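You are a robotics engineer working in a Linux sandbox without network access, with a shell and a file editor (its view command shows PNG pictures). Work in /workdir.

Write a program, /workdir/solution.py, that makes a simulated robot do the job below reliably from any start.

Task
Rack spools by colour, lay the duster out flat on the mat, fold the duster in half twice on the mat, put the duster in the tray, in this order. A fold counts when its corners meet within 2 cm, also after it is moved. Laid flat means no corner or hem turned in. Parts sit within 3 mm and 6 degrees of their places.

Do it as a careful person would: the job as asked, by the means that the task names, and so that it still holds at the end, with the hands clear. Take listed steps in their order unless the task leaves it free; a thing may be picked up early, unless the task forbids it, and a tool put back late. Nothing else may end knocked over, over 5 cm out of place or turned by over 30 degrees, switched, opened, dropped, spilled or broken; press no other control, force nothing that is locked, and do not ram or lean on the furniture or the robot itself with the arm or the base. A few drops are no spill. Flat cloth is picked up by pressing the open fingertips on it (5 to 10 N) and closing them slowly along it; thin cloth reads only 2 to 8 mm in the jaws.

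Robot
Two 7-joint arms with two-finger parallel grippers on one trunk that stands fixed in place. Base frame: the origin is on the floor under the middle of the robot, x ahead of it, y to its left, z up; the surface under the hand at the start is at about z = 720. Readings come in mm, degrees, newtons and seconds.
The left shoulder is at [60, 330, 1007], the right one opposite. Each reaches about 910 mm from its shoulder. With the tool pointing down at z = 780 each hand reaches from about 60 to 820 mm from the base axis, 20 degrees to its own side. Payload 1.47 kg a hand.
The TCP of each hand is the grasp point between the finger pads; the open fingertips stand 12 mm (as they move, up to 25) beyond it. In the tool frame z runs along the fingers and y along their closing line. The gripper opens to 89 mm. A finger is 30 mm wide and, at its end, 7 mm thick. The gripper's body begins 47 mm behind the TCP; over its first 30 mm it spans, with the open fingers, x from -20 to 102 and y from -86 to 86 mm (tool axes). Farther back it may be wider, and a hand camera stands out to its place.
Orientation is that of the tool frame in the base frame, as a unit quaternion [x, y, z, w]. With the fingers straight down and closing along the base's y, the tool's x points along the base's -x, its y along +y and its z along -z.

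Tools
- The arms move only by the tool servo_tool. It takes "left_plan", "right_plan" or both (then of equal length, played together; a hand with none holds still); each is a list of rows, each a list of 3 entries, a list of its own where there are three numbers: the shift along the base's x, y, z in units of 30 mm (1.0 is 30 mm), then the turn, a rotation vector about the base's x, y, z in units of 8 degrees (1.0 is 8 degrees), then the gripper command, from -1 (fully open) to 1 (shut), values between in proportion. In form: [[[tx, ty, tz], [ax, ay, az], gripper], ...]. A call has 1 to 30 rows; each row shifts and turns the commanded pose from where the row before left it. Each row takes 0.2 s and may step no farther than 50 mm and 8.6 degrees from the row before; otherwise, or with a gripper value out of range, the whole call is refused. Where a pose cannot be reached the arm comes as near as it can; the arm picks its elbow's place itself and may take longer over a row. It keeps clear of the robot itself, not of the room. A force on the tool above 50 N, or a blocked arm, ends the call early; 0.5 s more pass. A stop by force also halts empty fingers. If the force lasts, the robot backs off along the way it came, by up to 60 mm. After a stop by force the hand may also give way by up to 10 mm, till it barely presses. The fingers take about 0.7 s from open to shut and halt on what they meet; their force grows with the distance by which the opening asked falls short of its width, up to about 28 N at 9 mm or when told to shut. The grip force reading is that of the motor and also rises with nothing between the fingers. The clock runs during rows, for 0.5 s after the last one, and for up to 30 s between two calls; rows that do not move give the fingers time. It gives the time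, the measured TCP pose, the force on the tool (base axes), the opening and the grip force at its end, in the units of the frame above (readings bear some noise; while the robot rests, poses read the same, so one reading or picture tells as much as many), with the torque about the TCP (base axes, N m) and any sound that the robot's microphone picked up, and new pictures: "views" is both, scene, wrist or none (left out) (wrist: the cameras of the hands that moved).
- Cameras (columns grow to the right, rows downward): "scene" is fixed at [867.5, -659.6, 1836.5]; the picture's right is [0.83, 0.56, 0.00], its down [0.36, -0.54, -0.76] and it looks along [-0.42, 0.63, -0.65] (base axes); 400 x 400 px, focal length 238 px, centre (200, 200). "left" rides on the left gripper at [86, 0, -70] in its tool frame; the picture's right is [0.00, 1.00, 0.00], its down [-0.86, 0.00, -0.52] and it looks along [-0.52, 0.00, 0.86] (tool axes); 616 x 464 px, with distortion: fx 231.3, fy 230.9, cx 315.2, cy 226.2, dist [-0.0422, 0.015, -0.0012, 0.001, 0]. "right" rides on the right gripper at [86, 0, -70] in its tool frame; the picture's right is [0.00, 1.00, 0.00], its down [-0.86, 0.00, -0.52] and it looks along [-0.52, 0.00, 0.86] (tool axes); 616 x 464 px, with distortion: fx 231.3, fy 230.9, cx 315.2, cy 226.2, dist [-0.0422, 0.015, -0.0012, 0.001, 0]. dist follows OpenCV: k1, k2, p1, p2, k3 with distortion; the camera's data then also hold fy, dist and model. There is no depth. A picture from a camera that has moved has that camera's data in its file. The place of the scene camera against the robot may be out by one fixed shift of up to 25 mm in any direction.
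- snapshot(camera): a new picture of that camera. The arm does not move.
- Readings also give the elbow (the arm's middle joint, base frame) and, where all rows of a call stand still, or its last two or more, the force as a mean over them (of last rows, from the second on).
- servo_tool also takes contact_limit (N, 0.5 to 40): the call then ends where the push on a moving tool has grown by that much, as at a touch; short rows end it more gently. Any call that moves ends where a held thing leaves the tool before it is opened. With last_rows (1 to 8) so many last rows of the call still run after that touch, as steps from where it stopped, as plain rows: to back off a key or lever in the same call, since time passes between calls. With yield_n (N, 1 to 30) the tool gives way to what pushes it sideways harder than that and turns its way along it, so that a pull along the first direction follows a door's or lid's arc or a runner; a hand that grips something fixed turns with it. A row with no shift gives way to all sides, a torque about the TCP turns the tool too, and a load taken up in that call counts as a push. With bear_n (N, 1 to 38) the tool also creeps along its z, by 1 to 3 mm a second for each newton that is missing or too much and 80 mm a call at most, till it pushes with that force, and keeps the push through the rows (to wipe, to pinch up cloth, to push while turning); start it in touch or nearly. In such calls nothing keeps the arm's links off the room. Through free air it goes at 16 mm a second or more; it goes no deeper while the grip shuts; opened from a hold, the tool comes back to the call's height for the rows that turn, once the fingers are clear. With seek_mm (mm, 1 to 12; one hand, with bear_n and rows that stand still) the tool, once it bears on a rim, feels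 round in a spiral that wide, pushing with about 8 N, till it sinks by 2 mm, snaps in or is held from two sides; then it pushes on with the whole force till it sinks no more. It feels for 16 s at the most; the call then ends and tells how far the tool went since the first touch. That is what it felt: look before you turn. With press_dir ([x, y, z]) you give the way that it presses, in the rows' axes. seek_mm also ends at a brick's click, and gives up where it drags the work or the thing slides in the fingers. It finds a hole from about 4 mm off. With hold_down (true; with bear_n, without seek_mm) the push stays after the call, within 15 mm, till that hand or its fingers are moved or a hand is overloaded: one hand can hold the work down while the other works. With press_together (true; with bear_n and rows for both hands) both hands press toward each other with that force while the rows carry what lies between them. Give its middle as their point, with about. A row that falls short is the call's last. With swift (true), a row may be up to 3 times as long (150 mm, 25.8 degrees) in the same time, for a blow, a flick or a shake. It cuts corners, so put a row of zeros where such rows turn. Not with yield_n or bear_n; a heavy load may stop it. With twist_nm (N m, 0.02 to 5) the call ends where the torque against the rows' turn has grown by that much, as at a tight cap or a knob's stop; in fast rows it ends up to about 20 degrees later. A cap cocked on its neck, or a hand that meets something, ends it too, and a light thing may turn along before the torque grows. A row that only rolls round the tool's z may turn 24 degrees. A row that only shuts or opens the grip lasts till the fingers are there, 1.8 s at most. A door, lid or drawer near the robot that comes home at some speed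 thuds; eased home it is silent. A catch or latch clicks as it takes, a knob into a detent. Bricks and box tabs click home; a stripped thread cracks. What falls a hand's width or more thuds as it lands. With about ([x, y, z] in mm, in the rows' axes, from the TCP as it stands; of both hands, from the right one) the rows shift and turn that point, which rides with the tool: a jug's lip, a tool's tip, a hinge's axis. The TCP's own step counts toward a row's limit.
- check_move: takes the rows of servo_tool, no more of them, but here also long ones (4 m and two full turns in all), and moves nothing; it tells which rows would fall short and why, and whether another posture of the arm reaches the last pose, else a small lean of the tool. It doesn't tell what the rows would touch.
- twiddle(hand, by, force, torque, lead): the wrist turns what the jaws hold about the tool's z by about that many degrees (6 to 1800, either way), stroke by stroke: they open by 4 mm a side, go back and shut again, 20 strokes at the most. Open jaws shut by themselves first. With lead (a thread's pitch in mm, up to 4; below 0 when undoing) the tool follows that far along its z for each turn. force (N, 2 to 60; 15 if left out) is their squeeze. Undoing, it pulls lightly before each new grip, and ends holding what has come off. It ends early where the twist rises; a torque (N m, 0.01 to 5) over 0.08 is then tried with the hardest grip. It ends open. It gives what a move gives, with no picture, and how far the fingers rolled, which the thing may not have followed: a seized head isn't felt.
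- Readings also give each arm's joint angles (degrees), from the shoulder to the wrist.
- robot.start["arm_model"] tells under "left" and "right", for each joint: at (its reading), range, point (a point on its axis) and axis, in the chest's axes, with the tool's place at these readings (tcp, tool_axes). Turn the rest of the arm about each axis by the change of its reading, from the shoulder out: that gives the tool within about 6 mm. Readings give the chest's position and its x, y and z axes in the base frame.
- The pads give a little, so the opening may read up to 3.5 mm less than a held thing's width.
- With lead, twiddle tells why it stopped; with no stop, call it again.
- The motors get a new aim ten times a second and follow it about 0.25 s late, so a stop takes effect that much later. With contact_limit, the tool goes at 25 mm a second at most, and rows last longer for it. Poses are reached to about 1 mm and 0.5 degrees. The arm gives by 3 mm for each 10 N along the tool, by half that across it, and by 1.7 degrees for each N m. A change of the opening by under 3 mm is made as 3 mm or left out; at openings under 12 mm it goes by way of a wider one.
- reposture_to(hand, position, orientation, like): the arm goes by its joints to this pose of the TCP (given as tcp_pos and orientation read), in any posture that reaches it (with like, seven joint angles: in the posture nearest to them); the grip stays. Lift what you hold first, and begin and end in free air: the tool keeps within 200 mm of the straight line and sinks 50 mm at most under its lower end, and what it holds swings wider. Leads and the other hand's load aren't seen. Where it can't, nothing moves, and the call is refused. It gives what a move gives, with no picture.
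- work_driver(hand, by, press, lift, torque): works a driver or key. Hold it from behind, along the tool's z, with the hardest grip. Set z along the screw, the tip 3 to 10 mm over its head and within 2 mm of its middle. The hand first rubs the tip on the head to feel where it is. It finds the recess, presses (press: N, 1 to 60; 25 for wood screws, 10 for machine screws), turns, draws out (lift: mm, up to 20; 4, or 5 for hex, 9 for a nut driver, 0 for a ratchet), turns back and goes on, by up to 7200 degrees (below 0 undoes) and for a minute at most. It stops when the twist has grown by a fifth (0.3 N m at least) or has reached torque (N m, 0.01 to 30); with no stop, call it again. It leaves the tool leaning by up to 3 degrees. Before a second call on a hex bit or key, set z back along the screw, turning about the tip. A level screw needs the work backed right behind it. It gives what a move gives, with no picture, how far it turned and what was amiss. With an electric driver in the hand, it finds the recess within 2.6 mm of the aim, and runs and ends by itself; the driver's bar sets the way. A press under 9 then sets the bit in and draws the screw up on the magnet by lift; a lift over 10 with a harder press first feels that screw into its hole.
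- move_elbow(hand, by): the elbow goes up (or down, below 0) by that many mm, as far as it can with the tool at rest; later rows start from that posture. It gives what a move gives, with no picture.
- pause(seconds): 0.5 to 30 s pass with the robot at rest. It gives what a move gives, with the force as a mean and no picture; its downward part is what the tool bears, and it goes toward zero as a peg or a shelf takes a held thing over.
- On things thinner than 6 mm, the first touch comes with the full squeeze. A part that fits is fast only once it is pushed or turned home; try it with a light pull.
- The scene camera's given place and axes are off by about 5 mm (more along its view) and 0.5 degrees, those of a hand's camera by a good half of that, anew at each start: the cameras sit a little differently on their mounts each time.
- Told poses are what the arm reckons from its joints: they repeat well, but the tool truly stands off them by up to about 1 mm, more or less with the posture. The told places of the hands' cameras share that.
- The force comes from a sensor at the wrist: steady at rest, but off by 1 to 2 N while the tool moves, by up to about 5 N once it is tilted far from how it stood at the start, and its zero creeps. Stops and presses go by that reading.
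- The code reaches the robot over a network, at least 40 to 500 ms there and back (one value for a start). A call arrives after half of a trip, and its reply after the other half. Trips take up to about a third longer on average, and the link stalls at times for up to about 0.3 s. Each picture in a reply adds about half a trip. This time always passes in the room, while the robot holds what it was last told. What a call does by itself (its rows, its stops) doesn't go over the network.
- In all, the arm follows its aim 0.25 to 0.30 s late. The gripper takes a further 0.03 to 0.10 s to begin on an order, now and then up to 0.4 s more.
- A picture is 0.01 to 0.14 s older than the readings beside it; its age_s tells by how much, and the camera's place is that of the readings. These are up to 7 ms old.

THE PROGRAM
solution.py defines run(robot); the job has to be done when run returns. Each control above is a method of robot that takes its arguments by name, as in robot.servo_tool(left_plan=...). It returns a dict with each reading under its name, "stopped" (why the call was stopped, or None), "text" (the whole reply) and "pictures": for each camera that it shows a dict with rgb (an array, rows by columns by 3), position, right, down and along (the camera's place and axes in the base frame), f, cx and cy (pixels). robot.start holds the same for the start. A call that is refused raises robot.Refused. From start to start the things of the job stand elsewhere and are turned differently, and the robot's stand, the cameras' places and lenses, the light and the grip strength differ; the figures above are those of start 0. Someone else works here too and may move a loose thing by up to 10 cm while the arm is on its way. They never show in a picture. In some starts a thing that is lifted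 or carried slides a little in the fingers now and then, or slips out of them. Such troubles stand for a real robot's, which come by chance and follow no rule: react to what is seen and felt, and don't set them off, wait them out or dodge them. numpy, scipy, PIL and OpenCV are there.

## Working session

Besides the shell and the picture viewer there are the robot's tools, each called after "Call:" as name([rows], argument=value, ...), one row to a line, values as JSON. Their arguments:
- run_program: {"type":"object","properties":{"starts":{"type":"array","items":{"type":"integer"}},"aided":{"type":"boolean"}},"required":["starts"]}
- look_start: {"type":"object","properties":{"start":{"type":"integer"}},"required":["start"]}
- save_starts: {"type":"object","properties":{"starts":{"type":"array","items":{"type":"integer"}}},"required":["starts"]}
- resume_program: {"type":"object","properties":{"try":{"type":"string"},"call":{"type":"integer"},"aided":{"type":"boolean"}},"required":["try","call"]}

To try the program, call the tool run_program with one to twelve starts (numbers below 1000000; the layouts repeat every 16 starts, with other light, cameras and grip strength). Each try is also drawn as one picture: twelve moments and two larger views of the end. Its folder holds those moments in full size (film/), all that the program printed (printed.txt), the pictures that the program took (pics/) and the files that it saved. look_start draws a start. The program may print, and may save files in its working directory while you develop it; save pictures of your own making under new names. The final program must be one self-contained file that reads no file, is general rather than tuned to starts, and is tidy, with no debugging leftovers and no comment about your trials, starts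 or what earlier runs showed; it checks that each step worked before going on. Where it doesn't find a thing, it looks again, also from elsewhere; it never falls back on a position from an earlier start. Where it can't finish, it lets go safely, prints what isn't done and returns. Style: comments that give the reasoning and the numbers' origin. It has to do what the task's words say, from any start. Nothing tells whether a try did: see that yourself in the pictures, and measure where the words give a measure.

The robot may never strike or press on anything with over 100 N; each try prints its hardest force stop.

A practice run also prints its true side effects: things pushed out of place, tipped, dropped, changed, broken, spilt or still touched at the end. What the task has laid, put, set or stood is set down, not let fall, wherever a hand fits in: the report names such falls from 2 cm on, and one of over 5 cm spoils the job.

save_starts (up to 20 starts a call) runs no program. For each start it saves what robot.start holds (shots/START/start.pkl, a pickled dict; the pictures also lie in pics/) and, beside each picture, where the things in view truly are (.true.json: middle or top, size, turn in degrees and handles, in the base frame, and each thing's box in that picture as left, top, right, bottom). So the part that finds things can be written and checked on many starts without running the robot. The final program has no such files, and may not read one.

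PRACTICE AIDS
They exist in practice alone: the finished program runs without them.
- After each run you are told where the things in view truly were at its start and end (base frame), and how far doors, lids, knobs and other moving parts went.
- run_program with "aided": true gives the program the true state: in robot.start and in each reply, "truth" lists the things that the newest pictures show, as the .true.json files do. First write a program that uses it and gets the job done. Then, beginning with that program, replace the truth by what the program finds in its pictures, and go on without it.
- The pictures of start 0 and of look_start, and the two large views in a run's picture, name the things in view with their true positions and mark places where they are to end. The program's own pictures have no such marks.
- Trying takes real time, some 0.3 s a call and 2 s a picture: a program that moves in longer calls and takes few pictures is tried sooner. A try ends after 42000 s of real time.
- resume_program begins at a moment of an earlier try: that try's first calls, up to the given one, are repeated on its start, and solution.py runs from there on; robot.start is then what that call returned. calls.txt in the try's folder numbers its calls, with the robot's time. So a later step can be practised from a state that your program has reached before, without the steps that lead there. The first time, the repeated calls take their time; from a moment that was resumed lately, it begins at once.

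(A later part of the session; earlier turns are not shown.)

```bash
cd /workdir && cat src/a_core.py src/r9.py src/z_dev.py mk.sh dev/cv.sh dev/x/f1.py
```

```text
from collections import namedtuple
from contextlib import suppress
from itertools import combinations

import numpy as np
import cv2
from scipy.optimize import least_squares, linear_sum_assignment
from scipy.spatial.transform import Rotation as Rot

L, R = HANDS = ("left", "right")
SIDE = {L: 1.0, R: -1.0}
OTHER = {L: R, R: L}
SHOULDER = {L: np.array([60.0, 330.0, 1007.0]), R: np.array([60.0, -330.0, 1007.0])}
DOWN = Rot.from_quat([0, 1, 0, 0])
OPEN = 89.0
TABLE_Z = 720.0
MAT_Z = 723.0
SQUARE = np.array([[-1.0, -1.0], [1.0, -1.0], [1.0, 1.0], [-1.0, 1.0]])


class Trouble(Exception):
    """A step did not work out; the caller lets go, looks again and decides anew."""


def V(*a):
    return np.array(a, float)


def norm(v):
    return float(np.linalg.norm(v))


def unit(v):
    return np.asarray(v, float) / (norm(v) + 1e-12)


def perp(v):
    return V(-v[1], v[0])


def heading(v):
    return float(np.degrees(np.arctan2(v[1], v[0])))


def direction(deg):
    return V(np.cos(np.radians(deg)), np.sin(np.radians(deg)))


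def wrap(deg):
    return (deg + 180) % 360 - 180


def attitude(yaw, lean=(0, 0)):
    """Tool orientation. yaw: the heading the hand camera looks to. lean: the way (xy) and degrees the fingertips swing out."""
    return Rot.from_rotvec([lean[1], -lean[0], 0], degrees=True) * Rot.from_euler("z", yaw, degrees=True) * DOWN


def azimuth(h, p):
    return heading(np.asarray(p[:2]) - SHOULDER[h][:2])


def wind(h, yaw, p):
    """The yaw's value within the one turn that the last joint allows; its stop lies where the camera faces the shoulder."""
    return azimuth(h, p) + (yaw - azimuth(h, p)) % 360 - (0 if h == L else 360)


def yaw_room(h, yaw, p):
    """Degrees left between this (wound) yaw and the last joint's nearer stop."""
    rel = (yaw - azimuth(h, p)) * SIDE[h]
    return min(rel, 360 - rel) - 5


def stretch_of(h, p, lean):
    """Shoulder to wrist, mm. The wrist lies 247 mm up the tool and 76 mm toward the shoulder; 648 is the arm's full stretch."""
    z = attitude(0, lean).apply([0, 0, 1])
    w = np.asarray(p, float) - 247 * z - SHOULDER[h]
    return norm(w - 76 * unit(w - (w @ z) * z))


def lean_for(h, p, along=None, base=(0, 0), limit=628):
    """The least outward lean (only along the given line, if any) that brings p within reach."""
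    out = unit(np.asarray(p[:2], float) - SHOULDER[h][:2])
    if along is not None:
        out = along * np.sign(along @ out)
    for a in range(0, 81, 2):
        lean = base + out * a
        if stretch_of(h, p, lean) <= limit:
            break
    return lean


def tip_length(w):
    """How far the fingertips stand beyond the TCP; the linkage swings them forward as they shut."""
    return float(np.interp(w, [0, 36, 50, 70, 84, 89], [26, 25, 23.5, 19.7, 15, 12]))


def tips_at(xy, z, yaw, lean, w):
    """The aim that puts the middle of the fingertips over xy and their lowest edge at z."""
    ax = attitude(yaw, lean).as_matrix()
    tip = ax[:, 2] * tip_length(w)
    low = abs(ax[2, 0]) * 15 + abs(ax[2, 1]) * (w / 2 + 7)
    return dict(p=V(xy[0] - tip[0], xy[1] - tip[1], z + low - tip[2]), yaw=yaw, lean=V(*lean), w=w)


def apart(a, b):
    """The room between two hands (place, yaw, lean), each taken as two balls: its body and its camera."""
    a, b = (pose[:3] + attitude(pose[3], pose[4:6]).apply([[0, 0, -60], [75, 0, -60]]) for pose in (a, b))
    return (np.linalg.norm(a[:, None] - b, axis=2) - np.add.outer((60, 30), (60, 30))).min()


class Arms:
    """Moves the hands through lists of aims, and keeps the newest readings and pictures."""

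    def __init__(self, robot):
        self.robot = robot
        self.last = robot.pause(seconds=0.5)
        self.pictures = dict(robot.start["pictures"])
        self.mount = {h: np.zeros(6) for h in HANDS}
        self.asked = {h: 0.0 if self.gap(h) < 12 else self.gap(h) for h in HANDS}
        self.rack = None

    def view(self, h):
        return View(self.pictures[h], self.mount[h])

    def pos(self, h):
        return V(*self.last[h + "_tcp_pos"])

    def rot(self, h):
        return Rot.from_quat(self.last[h + "_orientation"])

    def gap(self, h):
        return self.last[h + "_grip_width"]

    def force(self, h):
        return V(*self.last[h + "_ft_force"])

    def tips(self, h):
        return self.pos(h) + self.rot(h).apply([0, 0, tip_length(self.gap(h))])

    def yaw_lean(self, h):
        z = self.rot(h).apply([0, 0, 1])
        lean = unit(z[:2]) * np.degrees(np.arccos(np.clip(-z[2], -1, 1)))
        yaw = heading((attitude(0, lean) * DOWN.inv()).inv().apply(self.rot(h).apply([-1, 0, 0])))
        by_joint = azimuth(h, self.pos(h)) + (180 + self.last[h + "_joint angles"][6]) * SIDE[h]
        return by_joint + wrap(yaw - by_joint), lean

    def call(self, name, **kw):
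        reply = getattr(self.robot, name)(**kw)
        self.pictures.update(reply.get("pictures") or {})
        if name not in ("snapshot", "check_move"):
            self.last = reply
        return reply

    def room(self, p, yaw, lean, w):
        """How far a hand's body stays above the height of the tray's rim, and all of the hand from the filled rack."""
        if self.rack is None:
            return 99.0
        rail = [[x, y * (55 + 0.35 * w), -47] for x in (-20, 20) for y in (-1, 1)]
        camera = [[x, y, z] for x in (60, 102) for y in (-20, 20) for z in (-47, -90)]
        tips = [[x, y * (w / 2 + 7), tip_length(w)] for x in (-15, 15) for y in (-1, 1)]
        pts = p + attitude(yaw, lean).apply(rail + camera + tips)
        a, b = self.rack
        foot = a + np.outer(np.clip((pts - a) @ unit(b - a), 0, norm(b - a)), unit(b - a))
        aside = np.linalg.norm((pts - foot)[:, :2], axis=1)
        return min(pts[:-4, 2].min() - TRAY_RIM_Z, np.maximum(aside - 30, pts[:, 2] - a[2]).min())

    def rows(self, legs, step, turn):
        """A leg maps hands to aims: p (place), z (height), d (shift), yaw, lean, w (opening); "rows" and "step" slow it."""
        path = {h: [np.r_[self.pos(h), self.yaw_lean(h)[0], self.yaw_lean(h)[1], self.asked[h]]] for h in HANDS}
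        for leg in legs:
            goal, n = {}, leg.get("rows", 1)
            for h in HANDS:
                g, aim = path[h][-1].copy(), leg.get(h, {})
                g[:3] = aim.get("p", g[:3]) + aim.get("d", 0)
                g[2], g[3], g[4:6], g[6] = aim.get("z", g[2]), aim.get("yaw", g[3]), aim.get("lean", g[4:6]), aim.get("w", g[6])
                e = g - path[h][-1]
                n = max(n, int(np.ceil(norm(e[:3]) / leg.get("step", step))), int(np.ceil((abs(e[3]) + norm(e[4:6])) / turn)))
                goal[h] = g
            for h in HANDS:
                path[h] += list(np.linspace(path[h][-1], goal[h], n + 1)[1:])
        rows = {h: [] for h in HANDS if any(h in leg for leg in legs)}
        for h in rows:
            rooms = [min(self.room(a[:3], a[3], a[4:6], a[6]), apart(a, b)) for a, b in zip(path[h], path[OTHER[h]])]
            if min(rooms) < 8: log("   ~ room", _state["n"] + 2, h, round(rooms[0]), round(min(rooms)), path[h][np.argmin(rooms)].round().tolist())  # dev
            if min(rooms) < min(rooms[0], 1) - 1:
                raise Trouble("a hand has no room for its move")
            for a, b in zip(path[h], path[h][1:]):
                spin = (attitude(b[3], b[4:6]) * attitude(a[3], a[4:6]).inv()).as_rotvec(degrees=True)
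                rows[h].append([((b - a)[:3] / 30).tolist(), (spin / 8).tolist(), float(np.clip(1 - 2 * b[6] / OPEN, -1, 1))])
        return rows

    def move(self, *legs, step=40.0, turn=8.0, views="none", may_stop=False, **options):
        """Plays the legs. A stop or a pose out of reach raises Trouble, unless a stop is what the move is for."""
        rows = self.rows(legs, step, turn)
        total = len(next(iter(rows.values())))
        for i in range(0, total, 30):
            plan = {h + "_plan": rows[h][i:i + 30] for h in rows}
            reply = self.call("servo_tool", views=views if i + 30 >= total else "none", **plan, **options)
            short = "out of reach" in reply["text"]
            for h in rows:
                self.asked[h] = (1 - plan[h + "_plan"][-1][2]) * OPEN / 2
                if (short or reply["stopped"]) and abs(self.asked[h] - self.gap(h)) > 8 and self.asked[h] > 0:
                    self.asked[h] = self.gap(h) if self.gap(h) > 12 else 0.0
            if short or (reply["stopped"] and not may_stop):
                raise Trouble(reply["stopped"] or "out of reach")
            if reply["stopped"]:
                break
        return reply

    def travel(self, *legs, **options):
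        """A quick move through free air; the still row at its end stops it from cutting the corner."""
        return self.move(*legs, {h: {} for h in HANDS if any(h in leg for leg in legs)}, step=100, turn=22, swift=True, **options)

    def tidy(self, h):
        """In high, free air: puts right an elbow that has drifted aside or a wrist that has turned over; either would soon meet a joint's stop."""
        joints, p = self.last[h + "_joint angles"], self.pos(h)
        if abs(joints[2]) > 60 or abs(joints[4]) > 75:
            like = [-SIDE[h] * azimuth(h, p), 10, 0, 100, 0, 75, wrap((self.yaw_lean(h)[0] - azimuth(h, p)) * SIDE[h] - 180)]
            with suppress(self.robot.Refused):
                self.call("reposture_to", hand=h, position=p.tolist(), orientation=self.rot(h).as_quat().tolist(), like=like)
            log("   tidy", h, joints, self.last[h + "_joint angles"])  # dev

    def withdraw(self):
        """Opens both hands and lifts them clear, as far as they get."""
        for h in HANDS:
            with suppress(Trouble):
                self.move({h: dict(w=max(self.gap(h), 40))}, {h: dict(z=max(self.pos(h)[2], 930), lean=lean_for(h, V(*self.pos(h)[:2], 930)))})
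            if self.pos(h)[2] > 880:
                self.tidy(h)


def run(robot):
    arms = Arms(robot)
    _state["arms"] = arms  # dev
    left = ["rack the spools by colour", "lay the duster flat, fold it twice and put it in the tray"]
    try:
        mat = find_mat(arms)
        duster, spools = Duster(arms, mat), Spools(arms, mat)
        duster.park(L)
        if spools.rack_all():
            say("SPOOLS True")  # dev
            left.pop(0)
            arms.rack = [spools.pegs[i][0] + V(0, 0, SPOOL_H) for i in (0, -1)]
            log("rack", [c.round(1).tolist() for c in arms.rack])  # dev
            if duster.fold_and_stow(8):
                say("DUSTER True")  # dev
                left.pop(0)
    except (Trouble, robot.Refused) as trouble:
        print("Stopped:", trouble)
    arms.withdraw()
    print("Not done: " + "; ".join(left) if left else "Done.")


# ---- development hooks
import json, time
_T0 = time.time()
_state = dict(n=0, truth=None, arms=None)


def log(*a):
    with open("log.txt", "a") as f:
        print(*a, file=f)


def _save(name, p, truth):
    open("p" + name + ".png", "wb").write(cv2.imencode(".png", np.asarray(p["rgb"])[:, :, ::-1])[1].tobytes())
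    d = {k: (v.tolist() if hasattr(v, "tolist") else v) for k, v in p.items() if k != "rgb"}
    d["truth"] = truth
    d["mount"] = _state["arms"].mount.get(name.split("_")[1], np.zeros(6)).tolist()
    d["tag"] = _state.get("tag", "")
    json.dump(d, open("p" + name + ".json", "w"))


_call = Arms.call


def _traced(self, name, **kw):
    r = _call(self, name, **kw)
    _state["n"] += 1
    _state["arms"] = self
    if r.get("pictures"):
        _state["truth"] = r.get("truth")
        for c, p in r["pictures"].items():
            _save(f"{_state['n'] + 1:03d}_{c}", p, r.get("truth"))
    if name not in ("snapshot", "check_move"):
        extra = [l for l in r["text"].split("\n") if not l.startswith(("left_", "right_", "chest", "t:", "left joints", "right joints", "stops so far"))]
        if extra and extra[0] != "taken":
            log("   !", _state["n"] + 1, " ".join(extra)[:300])
    return r


Arms.call = _traced


def truth(name, src=None):
    return [x for x in (src or _state["truth"] or []) if x["name"] == name]


def say(tag, hands=()):
    a = _state["arms"]
    s = f"[{_state['n'] + 1} t={a.last['t']:.0f}] {tag}"
    for h in hands:
        y, l = a.yaw_lean(h)
        s += f" | {h[0]} {np.round(a.pos(h)).astype(int).tolist()} y{y:.0f} l{l[0]:.0f},{l[1]:.0f} F{a.last[h + '_ft_force']} g{a.gap(h)}"
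    log(s)


def say_cloth(tag, o=None):
    d = truth("duster")
    s = f"{tag}" + (f" area {o.area / 1000:.1f}" if o is not None else "")
    if d:
        d = d[0]
        s += f" open {d['lies_open']} top {d['top_z']:.0f} " + str([[int(v) for v in c] for c in d["own_corners"]]).replace(" ", "")
    say(s)


def say_spool(tag):
    a = _state["arms"]
    s = tag
    for t in (_state["truth"] or []):
        if t["name"] == "spool" and "centre" in t and norm(V(*t["centre"]) - a.pos(R)) < 45:
            s += f" true {(V(*t['centre']) - a.pos(R)).round(1)} tilt {t.get('tilt')}"
    say(s + f" g{a.gap(R)}")


def say_joints():
    a = _state["arms"]
    log("   joints", *[np.round(a.last[h + "_joint angles"]).astype(int).tolist() for h in HANDS])


def peek(tag):
    _state["arms"].call("snapshot", camera="scene")
    say_cloth(tag)
#!/bin/bash
cd /workdir/src; cat a_core.py b_see.py $(ls c_*.py d_*.py e_*.py 2>/dev/null) z_dev.py "$@" > ../solution.py; python3 -m py_compile ../solution.py && echo built
#!/bin/bash
cd /workdir; (echo "VAR = dict($2)"; cat dev/x/$1.py) > /tmp/body.py; dev/res2.sh ${3:-099} /tmp/body.py


def C(tag):
    _state["arms"].call("snapshot", camera="scene")
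    c = np.array(truth("duster")[0]["own_corners"])[_state["order"]]
    say(f"* {tag} " + str((c - c[2]).round().astype(int).tolist()).replace(" ", "") + f" NR{c[2].tolist()}")


def run(robot):
    arms, self = start_up(robot)
    o = self.survey("flat")
    q = o.frame()[0]
    sides = np.linalg.norm(q - np.roll(q, -1, 0), axis=1)
    self.hems = HEMS if sides[0] + sides[2] > sides[1] + sides[3] else HEMS[::-1]
    c = np.array(truth("duster")[0]["own_corners"]); u = c[:, :2] - c[:, :2].mean(0)
    _state["order"] = [int(np.argmax(u @ w)) for w in ((1, 1), (-1, 1), (-1, -1), (1, -1))]
    C("flat " + str(VAR))
    self.take_middles(q)
    half = self.hems[0] / 2 + 2.5
    span = norm((arms.tips(L) - arms.tips(R))[:2])
    back = VAR.get("back", 25)
    def both(run, height):
        return {h: self.hold_at(h, self.mat + V(run - 170 - back, 33 + SIDE[h] * span / 2), height, 90 * SIDE[h]) for h in HANDS}
    self.carry({h: dict(d=V(0, 0, 50)) for h in HANDS}, {h: self.hold_at(h, arms.tips(h)[:2], half + 5, arms.yaw_lean(h)[0]) for h in HANDS},
               both(0, half + 5), {h: {} for h in HANDS} | {"rows": 5}, step=20)
    angles = np.radians(np.arange(15, 91, 15))
    self.carry(*[both((half - 23) * np.sin(a) + 25 * a, 8 + (half - 23) * np.cos(a)) for a in angles], step=20)
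    C("laid")
    self.carry(both(half - 23 + 39 + VAR.get("drag", 60), 8), step=15)
    C("dragged")
    self.sweep_off(R, V(1, 0))
    o = self.glance(R, "fold 1")
    q = o.corners()
    right, left = q[0], q[3]
    v = unit(left - right)
    u = -perp(v)
    grip, yaw = arms.tips(L)[:2], arms.yaw_lean(L)[0]
    radius = (grip - (left + right) / 2) @ v + 2.5
    p = V(self.mat[0] - 190, self.mat[1] - 130, 850)
    arms.travel({R: dict(p=p, yaw=0, lean=(25, 25), w=OPEN)})
    for deg in range(15, 181, 15):
        c, s = direction(deg)
        xy = grip + v * radius * (c - 1) + u * (7 * deg / 180 - radius * s * np.cos(np.radians(25)))
        if deg == 45:
            self.park(R)
        self.carry({L: self.hold_at(L, xy, 8 + radius * s * np.sin(np.radians(25)), yaw + deg)}, step=20, turn=6)
        if deg >= 60:
            C(f"deg {deg}")
    self.sweep_off(L, u)
    self.packet(self.mat + V(-60, -35))
    C("final")
```

```bash
cd /workdir && sed -n 296,330p src/c_cloth.py; cat src/b_see.py src/c_bench.py
```

```text
            return {h: tips_at(at[h], z[h], yaws[h], lean_for(h, V(*at[h], z[h] + 26), base=base[h]), 0) for h in HANDS}
        hang, start = V(510, mat[1] + 146), mat + V(-157, 146)
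        self.carry(both(grip, 60, 0, 0.1) | {"step": 20}, both((grip + hang) / 2, 200, 0.5, 0.6), both(hang, 320, 1, 1), step=30)
        span = self.tauten(280, 10) - 10
        self.shake(HANDS, V(1, 0))
        arms.call("snapshot", camera="scene"); say_cloth("hanging"); say_joints()  # dev
        self.carry(both(start, 290, 1, 1), {h: {} for h in HANDS} | {"rows": 4})
        legs = []
        for run, height in ((0, 262), (22, 225), (80, 190), (150, 155), (215, 112), (265, 62), (295, 15)):
            up = height / 270
            legs.append(both(start + V(run, 0), height, 1, up) | {R: both(start + V(run * 0.92, 0), max(height, 50), 1, up)[R]})
        self.carry(*legs, step=30)
        out = direction(yaw[R] + turn + 90)
        xy = arms.tips(R)[:2] - out * 31
        lean = lean_for(R, V(*xy, 750), base=out * 10)
        self.carry({L: dict(z=arms.pos(L)[2] - 12), R: tips_at(xy, MAT_Z + 5, yaw[R] + turn, lean, 0), "step": 9})
        arms.move({R: dict(w=30, d=V(0, 0, 4)), "rows": 3}, {R: dict(d=V(*-out * 20, 60)), "step": 15}, may_stop=True)
        self.unpinch(L)

    def take_far_corners(self, o):
        right, left = o.tips()[1:3]
        self.take_tip(L, left, o.wedge(left)[0])
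        self.take_across(right, o.wedge(right)[0])

    def unpinch(self, h):
        """Opens the fingers while they press down, so that they draw the pinched ridge flat again."""
        self.arms.move({h: {}, "rows": 3}, bear_n=5)
        self.arms.move({h: dict(w=36, d=V(0, 0, -2.2)), "rows": 4}, {h: dict(w=50, d=V(0, 0, -2.3)), "rows": 3}, may_stop=True)
        say("unpinch", HANDS)  # dev
        self.arms.move({h: dict(d=V(0, 0, 90))}, may_stop=True)

    def stroke(self, corner, tip, inward, shift, depth=10, under=False):
        """The stroke that takes a corner's tip by this shift, as an entry for drag."""
        h, start = R if corner < 2 else L, tip + inward * (depth + 4 * under)
        end = self.mat + np.clip(start + shift - inward * 10 * under - self.mat, (-170, -160), 168)


def level(xy, z):
    xy = np.asarray(xy, float)
    return np.concatenate([xy, np.full(xy.shape[:-1] + (1,), z)], -1)


class View:
    """One picture with its camera: maps between pixels and the base frame."""

    def __init__(self, pic, mount=(0, 0, 0, 0, 0, 0)):
        """mount: how far the camera sits off its told place, in its own axes: three shifts (mm), three turns (degrees)."""
        self.rgb = np.asarray(pic["rgb"])
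        told = np.array([pic["right"], pic["down"], pic["along"]], float)
        self.eye = V(*pic["position"]) + V(*mount[:3]) @ told
        self.axes = Rot.from_rotvec(mount[3:], degrees=True).as_matrix().T @ told
        self.K = np.array([[pic["f"], 0, pic["cx"] - 0.5], [0, pic.get("fy", pic["f"]), pic["cy"] - 0.5], [0, 0, 1.0]])
        self.dist = np.array(pic.get("dist", np.zeros(5)), float)

    def pixels(self, pts):
        q = (np.asarray(pts, float) - self.eye) @ self.axes.T
        depth = np.maximum(q[..., 2], 1e-6)
        x, y = q[..., 0] / depth, q[..., 1] / depth
        outside = x * x + y * y > 4.0
        x, y = np.where(outside, 3.0, x), np.where(outside, 3.0, y)
        r2 = x * x + y * y
        k1, k2, p1, p2, k3 = self.dist
        k = 1 + r2 * (k1 + r2 * (k2 + r2 * k3))
        u = x * k + 2 * p1 * x * y + p2 * (r2 + 2 * x * x)
        v = y * k + p1 * (r2 + 2 * y * y) + 2 * p2 * x * y
        return np.stack([self.K[0, 0] * u + self.K[0, 2], self.K[1, 1] * v + self.K[1, 2]], -1)

    def rays(self, px):
        n = cv2.undistortPointsIter(np.asarray(px, float).reshape(-1, 1, 2), self.K, self.dist, None, None, (3, 20, 1e-9)).reshape(-1, 2)
        return np.c_[n, np.ones(len(n))] @ self.axes

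    def on_plane(self, px, z):
        d = self.rays(px)
        return self.eye + d * ((z - self.eye[2]) / d[:, 2])[:, None]

    def sample(self, pts):
        """The colours at these points of the room (an array of rows by columns by 3), and which of them the picture shows."""
        px = self.pixels(pts).astype(np.float32)
        return cv2.remap(self.rgb, px, None, cv2.INTER_CUBIC), cv2.remap(self.clear(), px, None, cv2.INTER_LINEAR) == 255

    def clear(self):
        """Pixels that the hand's own open fingers and body leave free."""
        v, u = np.indices(self.rgb.shape[:2])
        du, dv = abs(u - self.K[0, 2]), v - self.K[1, 2]
        return ((dv < 35) | ((du < 66) & (dv < 170))).astype(np.uint8) * 255


class Plan:
    """A grid on a level z, rows along x and columns along y, onto which pictures are redrawn as seen from straight above."""

    def __init__(self, centre, half, z, scale=1.0):
        half = np.broadcast_to(half, 2)
        self.z, self.scale = z, scale
        self.origin = np.asarray(centre[:2], float) - half
        self.xy = np.stack(np.meshgrid(*[self.origin[i] + scale * np.arange(int(2 * half[i] / scale) + 1) for i in (0, 1)], indexing="ij"), -1)

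    def draw(self, view):
        """The picture on this grid, and where it shows anything."""
        return view.sample(level(self.xy, self.z))

    def mm(self, col_row):
        return self.origin + self.scale * np.asarray(col_row, float)[..., ::-1]

    def cell(self, xy):
        return ((np.asarray(xy, float)[..., :2] - self.origin) / self.scale)[..., ::-1]


def yellowness(rgb):
    c = rgb.astype(np.float32) + 4
    return (c[..., 0] + c[..., 1] - 2 * c[..., 2]) / c.sum(-1)


def largest(mask):
    n, label, stats, _ = cv2.connectedComponentsWithStats(mask.astype(np.uint8))
    return label == 1 + np.argmax(stats[1:, 4]) if n > 1 else mask


class Outline:
    """The duster's shape on the table, from one or two pictures."""

    def __init__(self, views, mat, z=724.5):
        self.views, self.shapes = views, []
        self.plan = plan = Plan(mat[:2] + V(0, 170), (320, 440), z)
        on_mat = abs(plan.xy - mat[:2]).max(-1) < 176
        for view in views:
            rgb, clear = plan.draw(view)
            soft = cv2.GaussianBlur(rgb, (0, 0), 1.0)
            yellow = yellowness(soft)
            sheen = cv2.erode(((yellow > 0.28) | (on_mat & (yellow > 0.05))).astype(np.uint8), np.ones((5, 5))) > 0
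            self.shapes.append((clear & ((yellow > 0.28) | sheen) & (soft[..., 1] > 0.62 * soft[..., 0]), clear))
        votes, seen = np.sum(self.shapes, 0)
        mask = cv2.morphologyEx(((votes == seen) & (seen > 0)).astype(np.uint8), cv2.MORPH_OPEN, np.ones((3, 3)))
        rims = cv2.findContours(mask, cv2.RETR_EXTERNAL, cv2.CHAIN_APPROX_NONE)[0]
        if not rims or max(map(cv2.contourArea, rims)) < 3000:
            raise Trouble("the duster is not in view")
        rim = max(rims, key=cv2.contourArea)
        self.mask = cv2.drawContours(np.zeros_like(mask), [rim], -1, 1, -1)
        self.area = float(self.mask.sum())
        self.whole = not np.any(cv2.dilate(self.mask, np.ones((7, 7))) & (seen == 0))
        self.centre = plan.xy[self.mask > 0].mean(0)
        self.depth = cv2.distanceTransform(self.mask, cv2.DIST_L2, 5)
        self.rim = plan.mm(rim[:, 0])
        self.polygon = plan.mm(cv2.approxPolyDP(rim, 6.0, True)[:, 0])
        if cv2.contourArea(self.polygon.astype(np.float32), True) < 0:
            self.polygon = self.polygon[::-1]

    def inside(self, xy):
        """How far a point lies within the outline, 0 if outside."""
        c, r = np.round(self.plan.cell(xy)).astype(int)
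        return float(self.depth[r, c]) if 0 <= r < self.depth.shape[0] and 0 <= c < self.depth.shape[1] else 0.0

    def wedge(self, tip, radius=40):
        """The way into the cloth from a point of the rim, and the angle that the cloth fills there."""
        pts = self.plan.xy[self.mask > 0]
        near = pts[np.linalg.norm(pts - tip, axis=1) < radius]
        return unit(near.mean(0) - tip), len(near) / (np.pi * radius ** 2) * 360

    def corners(self):
        """The four rim points that span the most: near right, far right, far left, near left."""
        hull = cv2.approxPolyDP(cv2.convexHull(self.rim.astype(np.float32)), 1.5, True)[:, 0].astype(float)
        quads = hull[np.array(list(combinations(range(len(hull)), 4)))]
        d1, d2 = quads[:, 2] - quads[:, 0], quads[:, 3] - quads[:, 1]
        quad = quads[np.argmax(abs(d1[:, 0] * d2[:, 1] - d1[:, 1] * d2[:, 0]))]
        quad = quad[np.argsort([heading(c - quad.mean(0)) for c in quad])]
        return np.roll(quad, -np.argmax([np.sum(np.roll(quad, -k, 0) * SQUARE) for k in range(4)]), 0)

    def tips(self):
        """The same four corners of a nearly open duster, also where one only peeps out from a pleat: the sharp bends near the diagonals."""
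        disc = cv2.getStructuringElement(cv2.MORPH_ELLIPSE, (33, 33)).astype(np.float32)
        col, row = self.plan.cell(self.rim).round().astype(int).T
        angle = cv2.filter2D(self.mask.astype(np.float32), -1, disc * 360 / disc.sum())[row, col]
        box = cv2.boxPoints(cv2.minAreaRect(self.rim.astype(np.float32)))
        rim, ways = self.rim - box.mean(0), [unit(max(box - box.mean(0), key=lambda c: c @ way)) for way in SQUARE]
        return np.array([self.rim[np.argmin(angle + 2 * abs(rim @ perp(u)) - rim @ u)] for u in ways])

    def best_corner(self, cost=lambda c: 0):
        """The rim point most like a true corner: square close up and farther in, and standing well out. With the way in from it."""
        def fault(c):
            return abs(self.wedge(c, 12)[1] - 100) + abs(self.wedge(c, 26)[1] - 90) - 0.25 * norm(c - self.centre) + cost(c)
        tip = min(map(self.sharpen, self.polygon), key=fault)
        return tip, self.wedge(tip, 26)[0]

    def sharpen(self, rough):
        """The very tip of the bend near this point of the rim."""
        inward = self.wedge(rough, 26)[0]
        return min(self.rim[np.linalg.norm(self.rim - rough, axis=1) < 10], key=lambda c: c @ inward)

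    def frame(self):
        """Where the straight lines along the four sides cross, how far the rim stays from each crossing, and the deepest dent in a side."""
        quad, lines, dent = self.corners(), [], 0.0
        for a, b in zip(quad, np.roll(quad, -1, 0)):
            i, j = sorted(np.linalg.norm(self.rim - c, axis=1).argmin() for c in (a, b))
            arc = min(self.rim[i:j], np.r_[self.rim[j:], self.rim[:i]], key=len)
            u = unit(b - a)
            along, inward = ((arc - a) @ np.c_[u, perp(u)]).T
            side = keep = (along > 12) & (along < norm(b - a) - 12)
            if side.sum() < 20:
                raise Trouble("the duster has no four sides")
            for _ in range(4):
                line = np.polyfit(along[keep], inward[keep], 1)
                off = inward - np.polyval(line, along)
                keep = side & (off < np.percentile(off[side], 60) + 0.5)
            lines.append((a + perp(u) * line[1], u + perp(u) * line[0]))
            dent = max(dent, off[side].max())
        quad = np.array([p + d * np.linalg.solve(np.c_[d, -e], q - p)[0] for (p, d), (q, e) in zip(lines, np.roll(lines, 1, 0))])
        return quad, np.linalg.norm(self.rim - quad[:, None], axis=2).min(1), dent

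    def lift(self, tip):
        """How high a tip stands: the more slantwise from within a camera sees it, the farther out it appears."""
        out, near = unit(tip - self.centre), np.linalg.norm(self.plan.xy - tip, axis=2) < 30
        sights = [((tip - view.eye[:2]) @ out / (view.eye[2] - self.plan.z), np.sort(self.plan.xy[largest(shape & near)] @ out)[-4])
                  for view, (shape, clear) in zip(self.views, self.shapes) if clear[near].all() and shape[near].sum() > 50]
        return np.polyfit(*np.transpose(sights), 1)[0] if len(sights) > 1 else 0.0

    def layers(self):
        """For a folded duster, on the two sides that meet at its near right corner: how far the top ends short, and the width across."""
        tip, found = self.corners()[0], []
        for end, sign in zip(self.corners()[[1, 3]], (1, -1)):
            u = unit(end - tip)
            along, across = (self.rim - tip) @ u, (self.rim - tip) @ perp(u)
            near = (along > 15) & (along < 75) & (abs(across) < 20)
            slope, shift = np.polyfit(along[near], across[near], 1)
            p, u = tip + perp(u) * shift, unit(u + perp(u) * slope)
            inward, steps = perp(u) * sign, []
            along, across = np.arange(15, 61.0)[:, None, None], np.arange(40.0)[:, None]
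            for slope in np.arange(-0.2, 0.11, 0.05):
                xy = p + along * u + (across + slope * along) * inward
                grey = self.views[0].sample(level(xy, self.plan.z + 1))[0][..., :2].mean((0, 2))
                beyond = np.r_[grey[8:], [grey[-1]] * 4]
                rise = (grey[4:] - grey[:-4] - 0.5 * (beyond - grey[4:]).clip(0)) / grey[4:]
                steps += [(r, at) for r, at in zip(rise, across[2:-2, 0]) if at + slope * 60 > 6]
            rise, at = max(steps)
            depth = (self.rim[abs((self.rim - p) @ u - 35) < 10] - p) @ inward
            found.append((at if rise > 0.028 else 0.0, np.median(depth[depth > 70]) - np.median(depth[depth < 70])))
        return np.array(found).T


RIM_Z = MAT_Z - 1.5


def blueness(rgb):
    c = rgb.astype(np.float32) + 4
    return (c[..., 2] - c[..., 0]) / c.sum(-1)


def rough_mat(views):
    """The big blue square on the table: x, y, turn and half side, good to some millimetres. None if it isn't seen whole."""
    plan = Plan((600, 0), (400, 700), MAT_Z, 3.0)
    mask = np.zeros(plan.xy.shape[:2], bool)
    for view in views:
        rgb, clear = plan.draw(view)
        blue = cv2.GaussianBlur(blueness(rgb), (0, 0), 1.0)
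        mask |= clear & (blue > np.median(blue[clear]) + 0.08) & (rgb[..., 1] > rgb[..., 0])
    mask = cv2.morphologyEx(mask.astype(np.uint8), cv2.MORPH_OPEN, np.ones((9, 9)))
    for rim in sorted(cv2.findContours(mask, cv2.RETR_EXTERNAL, cv2.CHAIN_APPROX_NONE)[0], key=cv2.contourArea, reverse=True):
        centre, size, turn = cv2.minAreaRect(plan.mm(rim[:, 0]).astype(np.float32))
        if 300 < min(size) and max(size) < 1.1 * min(size) and 9 * cv2.contourArea(rim) > 0.7 * size[0] * size[1]:
            return V(*centre, (turn + 45) % 90 - 45, np.mean(size) / 2)
    return None


def mat_edges(view, mat):
    """Pixels on the mat's four sides, with the side's number. Mat and table differ most in red."""
    across = np.arange(-14, 14.1, 0.5)
    found = []
    for side in range(4):
        out = direction(mat[2] + 90 * side)
        xy = mat[:2] + np.arange(15 - mat[3], mat[3] - 14, 10)[:, None, None] * perp(out) + (mat[3] + across)[:, None] * out
        rgb, clear = view.sample(level(xy, RIM_Z))
        red = cv2.blur(rgb[..., 0].astype(np.float32), (3, 1))
        for i in np.flatnonzero(clear.all(1)):
            k = 8 + np.argmax(red[i, 12:-4] - red[i, 4:-12])
            inner, outer = rgb[i, k - 8:k - 5].mean(0), rgb[i, k + 6:k + 9].mean(0)
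            if outer[0] > 1.4 * inner[0] and blueness(inner) > blueness(outer) + 0.08 and yellowness(outer) < 0.2:
                share = np.clip((red[i, k - 6:k + 7] - inner[0]) / (outer[0] - inner[0]), 0, 1)
                found.append((*view.pixels(level(xy[i, k] + out * 0.5 * (6.5 - share.sum()), RIM_Z)), side))
    return np.array(found).reshape(-1, 3)


def fit_mounts(shots, mat):
    """The two cameras' mounts and the mat that make its sides fall together in all pictures. shots: (hand, picture)."""
    edges = [mat_edges(View(pic), mat) for _, pic in shots]

    def misses(q):
        out = [q[:12] / np.tile([3, 3, 3, 0.4, 0.4, 0.4], 2)]
        for (h, pic), e in zip(shots, edges):
            if len(e):
                xy = View(pic, q[:12].reshape(2, 6)[HANDS.index(h)]).on_plane(e[:, :2], RIM_Z)[:, :2]
                out.append(np.sum((xy - q[12:14]) * direction(q[14] + 90 * e[:, 2]).T, 1) - q[15])
        return np.concatenate(out)
    fit = least_squares(misses, np.r_[np.zeros(12), mat], loss="soft_l1", f_scale=0.7, diff_step=1e-4)
    miss = abs(fit.fun[12:])
    log("calibration", np.round(fit.x, 2).tolist(), [len(e) for e in edges], np.percentile(miss, [50, 90]).round(2))  # dev
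    if len(miss) < 200 or np.median(miss) > 1.0:
        raise Trouble("the mat's sides do not agree between the pictures")
    return dict(zip(HANDS, fit.x[:12].reshape(2, 6))), fit.x[12:]


def look_from(arms, places):
    """places: hand -> (x, y, z, yaw). The still rows let the arm come to rest, as a picture is older than its pose."""
    aims = {}
    for h, (*p, yaw) in places.items():
        room = np.clip((yaw - azimuth(h, p)) * SIDE[h], 20, 340)
        aims[h] = dict(p=V(*p), yaw=azimuth(h, p) + room * SIDE[h], lean=lean_for(h, p), w=OPEN)
    arms.travel(aims, {h: {} for h in aims} | {"rows": 4}, views="wrist")
    for h in places:
        if places[h][2] > 990:
            arms.tidy(h)
    return [arms.view(h) for h in places]


def find_mat(arms):
    """Finds the mat and, from its sides as seen from three ways and heights, how the hand cameras truly sit."""
    for x, y in ((480, 0), (520, 200), (520, -200)):
        mat = rough_mat(look_from(arms, {h: (x, y + 200 * SIDE[h], 1130, 0) for h in HANDS}))
        if mat is not None:
            break
    else:
        raise Trouble("no mat is in sight")
    shots = [(h, arms.pictures[h]) for h in HANDS]
    for ahead, aside, z, yaw in ((10, 160, 1000, 170), (-30, 130, 880, 270)):
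        look_from(arms, {h: (mat[0] + ahead, mat[1] + aside * SIDE[h], z, yaw * SIDE[h]) for h in HANDS})
        shots += [(h, arms.pictures[h]) for h in HANDS]
    arms.mount, mat = fit_mounts(shots, mat)
    return mat


TRAY_SIDE, TRAY_RIM_Z = 225.0, 742.0


def tray_in(view, mat):
    """The red square in this picture, drawn at the height of its rim: x, y and turn. None if it isn't seen whole."""
    plan = Plan(mat[:2] + V(50, 250), (330, 450), TRAY_RIM_Z, 1.5)
    rgb, clear = plan.draw(view)
    c = cv2.GaussianBlur(rgb, (0, 0), 1.0).astype(np.float32) + 4
    red = clear & (c[..., 0] - c[..., 1] > 0.28 * c.sum(-1))
    for rim in cv2.findContours(red.astype(np.uint8), cv2.RETR_EXTERNAL, cv2.CHAIN_APPROX_NONE)[0]:
        centre, size, turn = cv2.minAreaRect(plan.mm(rim[:, 0]).astype(np.float32))
        if max(abs(V(*size) - TRAY_SIDE)) < 25:
            return V(*centre, (turn + 45) % 90 - 45)
    return None


def look_down(arms, xy, z):
    """The left camera's picture of this spot from nearly straight above."""
    return look_from(arms, {L: (xy[0], xy[1] + 30, z, 90)})[0]


def find_tray(arms, mat):
    """From straight above only the rim shows in the tray's outline, so a first sight from anywhere is followed by one from there."""
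    for place in ((60, 300), (0, 150), (0, 450), (100, 0)):
        tray = tray_in(look_down(arms, mat[:2] + place, 1080), mat)
        if tray is not None and (tray := tray_in(look_down(arms, tray, 980), mat)) is not None:
            say(f"tray {tray.round(1)}")  # dev
            return tray
    raise Trouble("the tray is not in sight")


def from_tray(tray, xy):
    """How far points lie from the tray's middle along its sides, whichever way is farther; 105 mm is its inner wall."""
    d = np.asarray(xy, float) - tray[:2]
    return np.maximum(abs(d @ direction(tray[2])), abs(d @ direction(tray[2] + 90)))
```

```bash
cd /workdir && cat dev/res2.sh src/_res.py dev/kk.sh dev/s.sh; cat dev/tk.py dev/fo.py; ls runs | tail -30; ls dev/x
```

```text
#!/bin/bash
# res2.sh RUN body.py : solution for resume_program on any start of that run (calibration picked by the lens)
cd /workdir
python3 - "$@" <<'P'
import sys,re,glob,json
r,body=sys.argv[1:3]; T={}
for d in glob.glob(f'runs/{r}_start*'):
    L=open(d+'/log.txt').read()
    c=eval(re.search(r'calibration (\[.*?\])',L).group(1)); t=[float(x) for x in re.search(r'\] tray \[(.*?)\]',L).group(1).split()]
    T[int(d.split('start')[-1])]=(c,t,json.load(open(sorted(glob.glob(d+'/p*_scene.json'))[0]))['position']) if glob.glob(d+'/p*_scene.json') else (c,t,[0,0,0])
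def key(tr): return tr
T=[(c,t,key(tr)) for c,t,tr in T.values()]
open('src/_res.py','w').write(f'''

def start_up(robot):
    arms = Arms(robot)
    _state["arms"] = arms
    arms.call("snapshot", camera="scene")
    now = V(*arms.pictures["scene"]["position"])
    c, t, _ = min({T}, key=lambda e: norm(now - e[2]))
    q = V(*c)
    log("calibration", q.tolist())
    arms.mount = dict(zip(HANDS, q[:12].reshape(2, 6)))
    cloth = Duster(arms, q[12:])
    cloth.tray = V(*t)
    say(f"tray {{cloth.tray}}")
    arms.rack = [V(cloth.mat[0] + dx, cloth.mat[1] - 230, 790) for dx in (-150, 160)]
    return arms, cloth


def K(tag):
    _state["arms"].call("snapshot", camera="scene")
    d = truth("duster")[0]
    c = np.array(d["own_corners"])
    say(f"* {{tag}} {{np.linalg.norm(c[:, None] - c, axis=2).max():.0f}} top{{d['top_z'] - 723:.0f}} " + str((c - c[np.argmin(c[:, 2])]).round().astype(int).tolist()).replace(" ", ""))
'''+open(body).read())
P
./mk.sh _res.py


def start_up(robot):
    arms = Arms(robot)
    _state["arms"] = arms
    arms.call("snapshot", camera="scene")
    now = V(*arms.pictures["scene"]["position"])
    c, t, _ = min([([-0.67, 0.41, 3.95, -0.18, -0.19, 0.07, -0.43, -1.53, -0.63, 0.39, -0.01, -0.07, 601.12, 74.6, -0.14, 179.81], [732.1, 401.1, 0.0], [666.0, -765.9, 2038.0]), ([1.66, 2.88, 5.25, 0.43, -0.41, 0.0, 1.25, -0.24, -3.27, -0.09, 0.52, 0.26, 599.58, 23.66, -0.1, 180.34], [729.8, 350.2, 0.0], [765.0, -913.3, 2278.5]), ([-3.25, 2.81, -1.49, 0.41, -0.33, 0.36, -1.09, 1.36, -3.84, 0.14, -0.14, 0.05, 499.51, -25.9, -0.25, 180.07], [630.5, 299.1, 0.0], [-52.2, -1460.7, 1555.6]), ([-3.44, 0.1, 1.96, 0.13, 0.13, -0.24, -3.67, 1.26, 4.64, 0.34, 0.08, 0.15, 549.23, -24.5, 0.21, 179.61], [678.7, 299.8, 0.0], [645.1, -710.0, 2082.5]), ([-0.11, 0.77, 4.01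, 0.23, 0.03, -0.23, 0.5, -0.66, 10.53, 0.27, -0.21, -0.07, 599.19, -24.01, -0.0, 179.91], [729.4, 301.0, 0.0], [127.7, -955.2, 2018.4]), ([4.6, -2.47, -1.4, 0.2, 0.03, -0.05, -2.22, 3.27, 3.78, 0.07, 0.29, -0.25, 600.32, -125.37, 0.31, 180.26], [729.8, 199.6, 0.0], [768.8, -1245.2, 2240.6]), ([0.5, 1.47, -1.22, 0.44, 0.16, 0.12, -1.5, -0.51, -0.41, -0.03, 0.12, -0.04, 498.53, 24.4, 0.07, 179.94], [628.8, 348.7, 0.0], [765.0, -826.2, 1448.2]), ([3.78, 0.25, 6.33, 0.03, 0.0, -0.18, 0.56, -2.32, 1.89, 0.17, -0.04, 0.01, 548.79, 25.6, 0.04, 179.88], [679.8, 349.9, 0.0], [164.6, -846.6, 2175.7]), ([0.63, 1.1, 5.58, 0.01, 0.01, -0.05, 0.52, -2.35, 1.95, 0.03, 0.11, -0.14, 549.96, 225.33, -0.03, 179.62], [681.0, 549.6, 0.0], [681.1, -704.9, 1536.6]), ([1.12, -0.64, -1.49, 0.08, -0.15, -0.17, -0.19, 1.27, -8.44, 0.41, 0.23, -0.08, 500.08, 24.2, 0.17, 180.3], [629.6, 349.2, 0.0], [760.4, -1596.0, 1722.5]), ([1.26, 0.14, 9.6, -0.1, -0.02, 0.05, 1.43, -2.11, 1.83, 0.03, 0.13, 0.46, 600.84, 25.56, -0.24, 179.75], [731.8, 351.3, 0.0], [369.0, -1070.9, 1452.4]), ([0.31, 2.71, 3.93, 0.35, -0.05, -0.02, -2.86, 3.45, -1.57, 0.12, -0.14, -0.22, 650.2, -74.43, -0.11, 180.87], [779.7, 251.3, 0.0], [759.3, -1096.3, 1437.5])], key=lambda e: norm(now - e[2]))
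    q = V(*c)
    log("calibration", q.tolist())
    arms.mount = dict(zip(HANDS, q[:12].reshape(2, 6)))
    cloth = Duster(arms, q[12:])
    cloth.tray = V(*t)
    say(f"tray {cloth.tray}")
    arms.rack = [V(cloth.mat[0] + dx, cloth.mat[1] - 230, 790) for dx in (-150, 160)]
    return arms, cloth


def K(tag):
    _state["arms"].call("snapshot", camera="scene")
    d = truth("duster")[0]
    c = np.array(d["own_corners"])
    say(f"* {tag} {np.linalg.norm(c[:, None] - c, axis=2).max():.0f} top{d['top_z'] - 723:.0f} " + str((c - c[np.argmin(c[:, 2])]).round().astype(int).tolist()).replace(" ", ""))
VAR = dict(drag=60)


def C(tag):
    _state["arms"].call("snapshot", camera="scene")
    c = np.array(truth("duster")[0]["own_corners"])[_state["order"]]
    say(f"* {tag} " + str((c - c[2]).round().astype(int).tolist()).replace(" ", "") + f" NR{c[2].tolist()}")


def run(robot):
    arms, self = start_up(robot)
    o = self.survey("flat")
    q = o.frame()[0]
    sides = np.linalg.norm(q - np.roll(q, -1, 0), axis=1)
    self.hems = HEMS if sides[0] + sides[2] > sides[1] + sides[3] else HEMS[::-1]
    c = np.array(truth("duster")[0]["own_corners"]); u = c[:, :2] - c[:, :2].mean(0)
    _state["order"] = [int(np.argmax(u @ w)) for w in ((1, 1), (-1, 1), (-1, -1), (1, -1))]
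    C("flat " + str(VAR))
    self.take_middles(q)
    half = self.hems[0] / 2 + 2.5
    span = norm((arms.tips(L) - arms.tips(R))[:2])
    back = VAR.get("back", 25)
    def both(run, height):
        return {h: self.hold_at(h, self.mat + V(run - 170 - back, 33 + SIDE[h] * span / 2), height, 90 * SIDE[h]) for h in HANDS}
    self.carry({h: dict(d=V(0, 0, 50)) for h in HANDS}, {h: self.hold_at(h, arms.tips(h)[:2], half + 5, arms.yaw_lean(h)[0]) for h in HANDS},
               both(0, half + 5), {h: {} for h in HANDS} | {"rows": 5}, step=20)
    angles = np.radians(np.arange(15, 91, 15))
    self.carry(*[both((half - 23) * np.sin(a) + 25 * a, 8 + (half - 23) * np.cos(a)) for a in angles], step=20)
    C("laid")
    self.carry(both(half - 23 + 39 + VAR.get("drag", 60), 8), step=15)
    C("dragged")
    self.sweep_off(R, V(1, 0))
    o = self.glance(R, "fold 1")
    q = o.corners()
    right, left = q[0], q[3]
    v = unit(left - right)
    u = -perp(v)
    grip, yaw = arms.tips(L)[:2], arms.yaw_lean(L)[0]
    radius = (grip - (left + right) / 2) @ v + 2.5
    p = V(self.mat[0] - 190, self.mat[1] - 130, 850)
    arms.travel({R: dict(p=p, yaw=0, lean=(25, 25), w=OPEN)})
    for deg in range(15, 181, 15):
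        c, s = direction(deg)
        xy = grip + v * radius * (c - 1) + u * (7 * deg / 180 - radius * s * np.cos(np.radians(25)))
        if deg == 45:
            self.park(R)
        self.carry({L: self.hold_at(L, xy, 8 + radius * s * np.sin(np.radians(25)), yaw + deg)}, step=20, turn=6)
        if deg >= 60:
            C(f"deg {deg}")
    self.sweep_off(L, u)
    self.packet(self.mat + V(-60, -35))
    C("final")
#!/bin/bash
cd /workdir; for r in "$@"; do for d in runs/${r}_start*; do echo -n "$(basename $d | sed 's/_start/s/') "; grep -E "\* |layers|TROUBLE" $d/log.txt | sed 's/^\[[0-9]* t=[0-9]*\] //; s/\* //' | awk '{ if ($0 ~ /^(patted|final)/) printf "%s | ", $0; else { sub(/ \[\[.*\]\]$/,""); printf "%s | ", $0 } }'; echo; done; done
#!/bin/bash
python3 /workdir/dev/sm.py "$@" | sed 's/ ~[0-9]* [LR] -*[0-9]* -*[0-9]*//g; s/![0-9]* stopped in row [0-9]* (\([a-z]*\) hand): the held thing left the[ to]*/!slip\1 /g; s/ pk@[0-9]*=/ pk/g'
import sys,re,glob,numpy as np
# tk.py RUNS : tip heights at FLAT (FL,NL,NR,FR), seen lifts/gaps/angles, and corner offsets after fold 1 and fold 2
for run in sys.argv[1:]:
  for d in sorted(glob.glob(f'runs/{run}_start*'),key=lambda d:int(d.split('start')[-1])):
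    s=d.split('start')[-1]; order=None; last=None; seen=''; cur=None
    for l in open(d+'/log.txt'):
        m=re.match(r'\[(\d+) t=\d+\] (.*?) (?:area \S+ )?open (\S+) top (\d+) (\[\[.*\]\])',l)
        if 'sides' in l:
            g=lambda k:(lambda a:[int(float(a[i])) for i in (2,3,0,1)])(re.search(k+r' \[(.*?)\]',l).group(1).replace(',',' ').split()) if k+' [' in l else ''
            seen=f"lf{g('lifts')} gp{g('gaps')} an{g('angles')}".replace(', ',',')
        if 'FLAT' in l and last is not None:
            c=last; u=c[:,:2]-c[:,:2].mean(0)
            order=[int(np.argmax(u@w)) for w in ((1,1),(-1,1),(-1,-1),(1,-1))]
            cur=f"{run}s{s} z{(c[order,2]-723).tolist()} {seen}".replace(', ',',')
        if 'TROUBLE' in l:
            if cur: print(cur,'X',l.split('TROUBLE')[1].split('|')[0][:30])
            cur=None
        if m:
            c=last=np.array(eval(m.group(5)))
            if cur and m.group(2).startswith('fold 1'):
                c=c[order]; cur+=f" | F1 {np.linalg.norm(c[0]-c[1]):.0f},{np.linalg.norm(c[3]-c[2]):.0f}"
            if cur and m.group(2).startswith('packet'):
                c=c[order]; print(cur,'|',f'{np.linalg.norm(c[:,None]-c,axis=2).max():.0f}',str((c-c[3]).tolist()[:3]).replace(' ','')); cur=None
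import sys,re,glob,numpy as np
# fo.py RUN [starts]: true corners at each fold stage, ordered FL,NL,NR,FR as laid, relative to FR
run=sys.argv[1]
for d in sorted(glob.glob(f'runs/{run}_start*'),key=lambda d:int(d.split('start')[-1])):
    s=d.split('start')[-1]
    if sys.argv[2:] and s not in sys.argv[2:]: continue
    order=None; last=None
    for l in open(d+'/log.txt'):
        m=re.match(r'\[(\d+) t=\d+\] (.*?) (?:area \S+ )?open (\S+) top (\d+) (\[\[.*\]\])',l)
        if 'FLAT' in l and last is not None:
            c=last[1]; u=c[:,:2]-c[:,:2].mean(0)
            order=[int(np.argmax(u@w)) for w in ((1,1),(-1,1),(-1,-1),(1,-1))]
            c=c[order]; sd=np.linalg.norm((c-np.roll(c,-1,0))[:,:2],axis=1); dg=[np.linalg.norm((c[i]-c[i+2])[:2]) for i in (0,1)]
            a=c[0]-c[1]+c[3]-c[2]
            print(f's{s} @{last[0]} FLAT {order} sides {sd.round()} diag {np.round(dg)} z {c[:,2]-723} top {last[2]-723} turn {np.degrees(np.arctan2(a[1],a[0])):.1f}')
        if 'TROUBLE' in l:
            if order: print('      X',l.split('TROUBLE')[1].split('|')[0])
            order=None
        if order and ('width' in l or 'layers' in l or 'pinch' in l): print('      ',re.sub(r'F\[.*?\]','',l.strip())[:150])
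        if m:
            c=np.array(eval(m.group(5))); last=(m.group(1),c,int(m.group(4)))
            if order and m.group(2).startswith(('fold 1','packet','missed')):
                c=c[order]
                if m.group(2).startswith('packet'): print(f'    @{m.group(1)} {m.group(2)[:15]}',f'{np.linalg.norm(c[:,None]-c,axis=2).max():.0f}',str((c-c[3]).tolist()[:3]).replace(' ',''),'top',int(m.group(4))-723, 'at',c[3])
                else: print(f'    @{m.group(1)} {m.group(2)} FL-NL',c[0]-c[1],'FR-NR',c[3]-c[2],'NL',c[1],'NR',c[2])
102_start75
103_start79
104_start75
105_start79
106_start75
107_start79
108_start75
109_start79
110_start75
111_start79
112_start78
113_start75
114_start79
115_start78
116_start75
117_start79
118_start78
119_start80
119_start81
119_start82
119_start83
119_start84
119_start85
119_start86
119_start87
119_start88
119_start89
119_start90
119_start91
120_start82
b1.py
c1.py
c2.py
c3.py
c4.py
f1.py
u1.py
u2.py
u3.py
```

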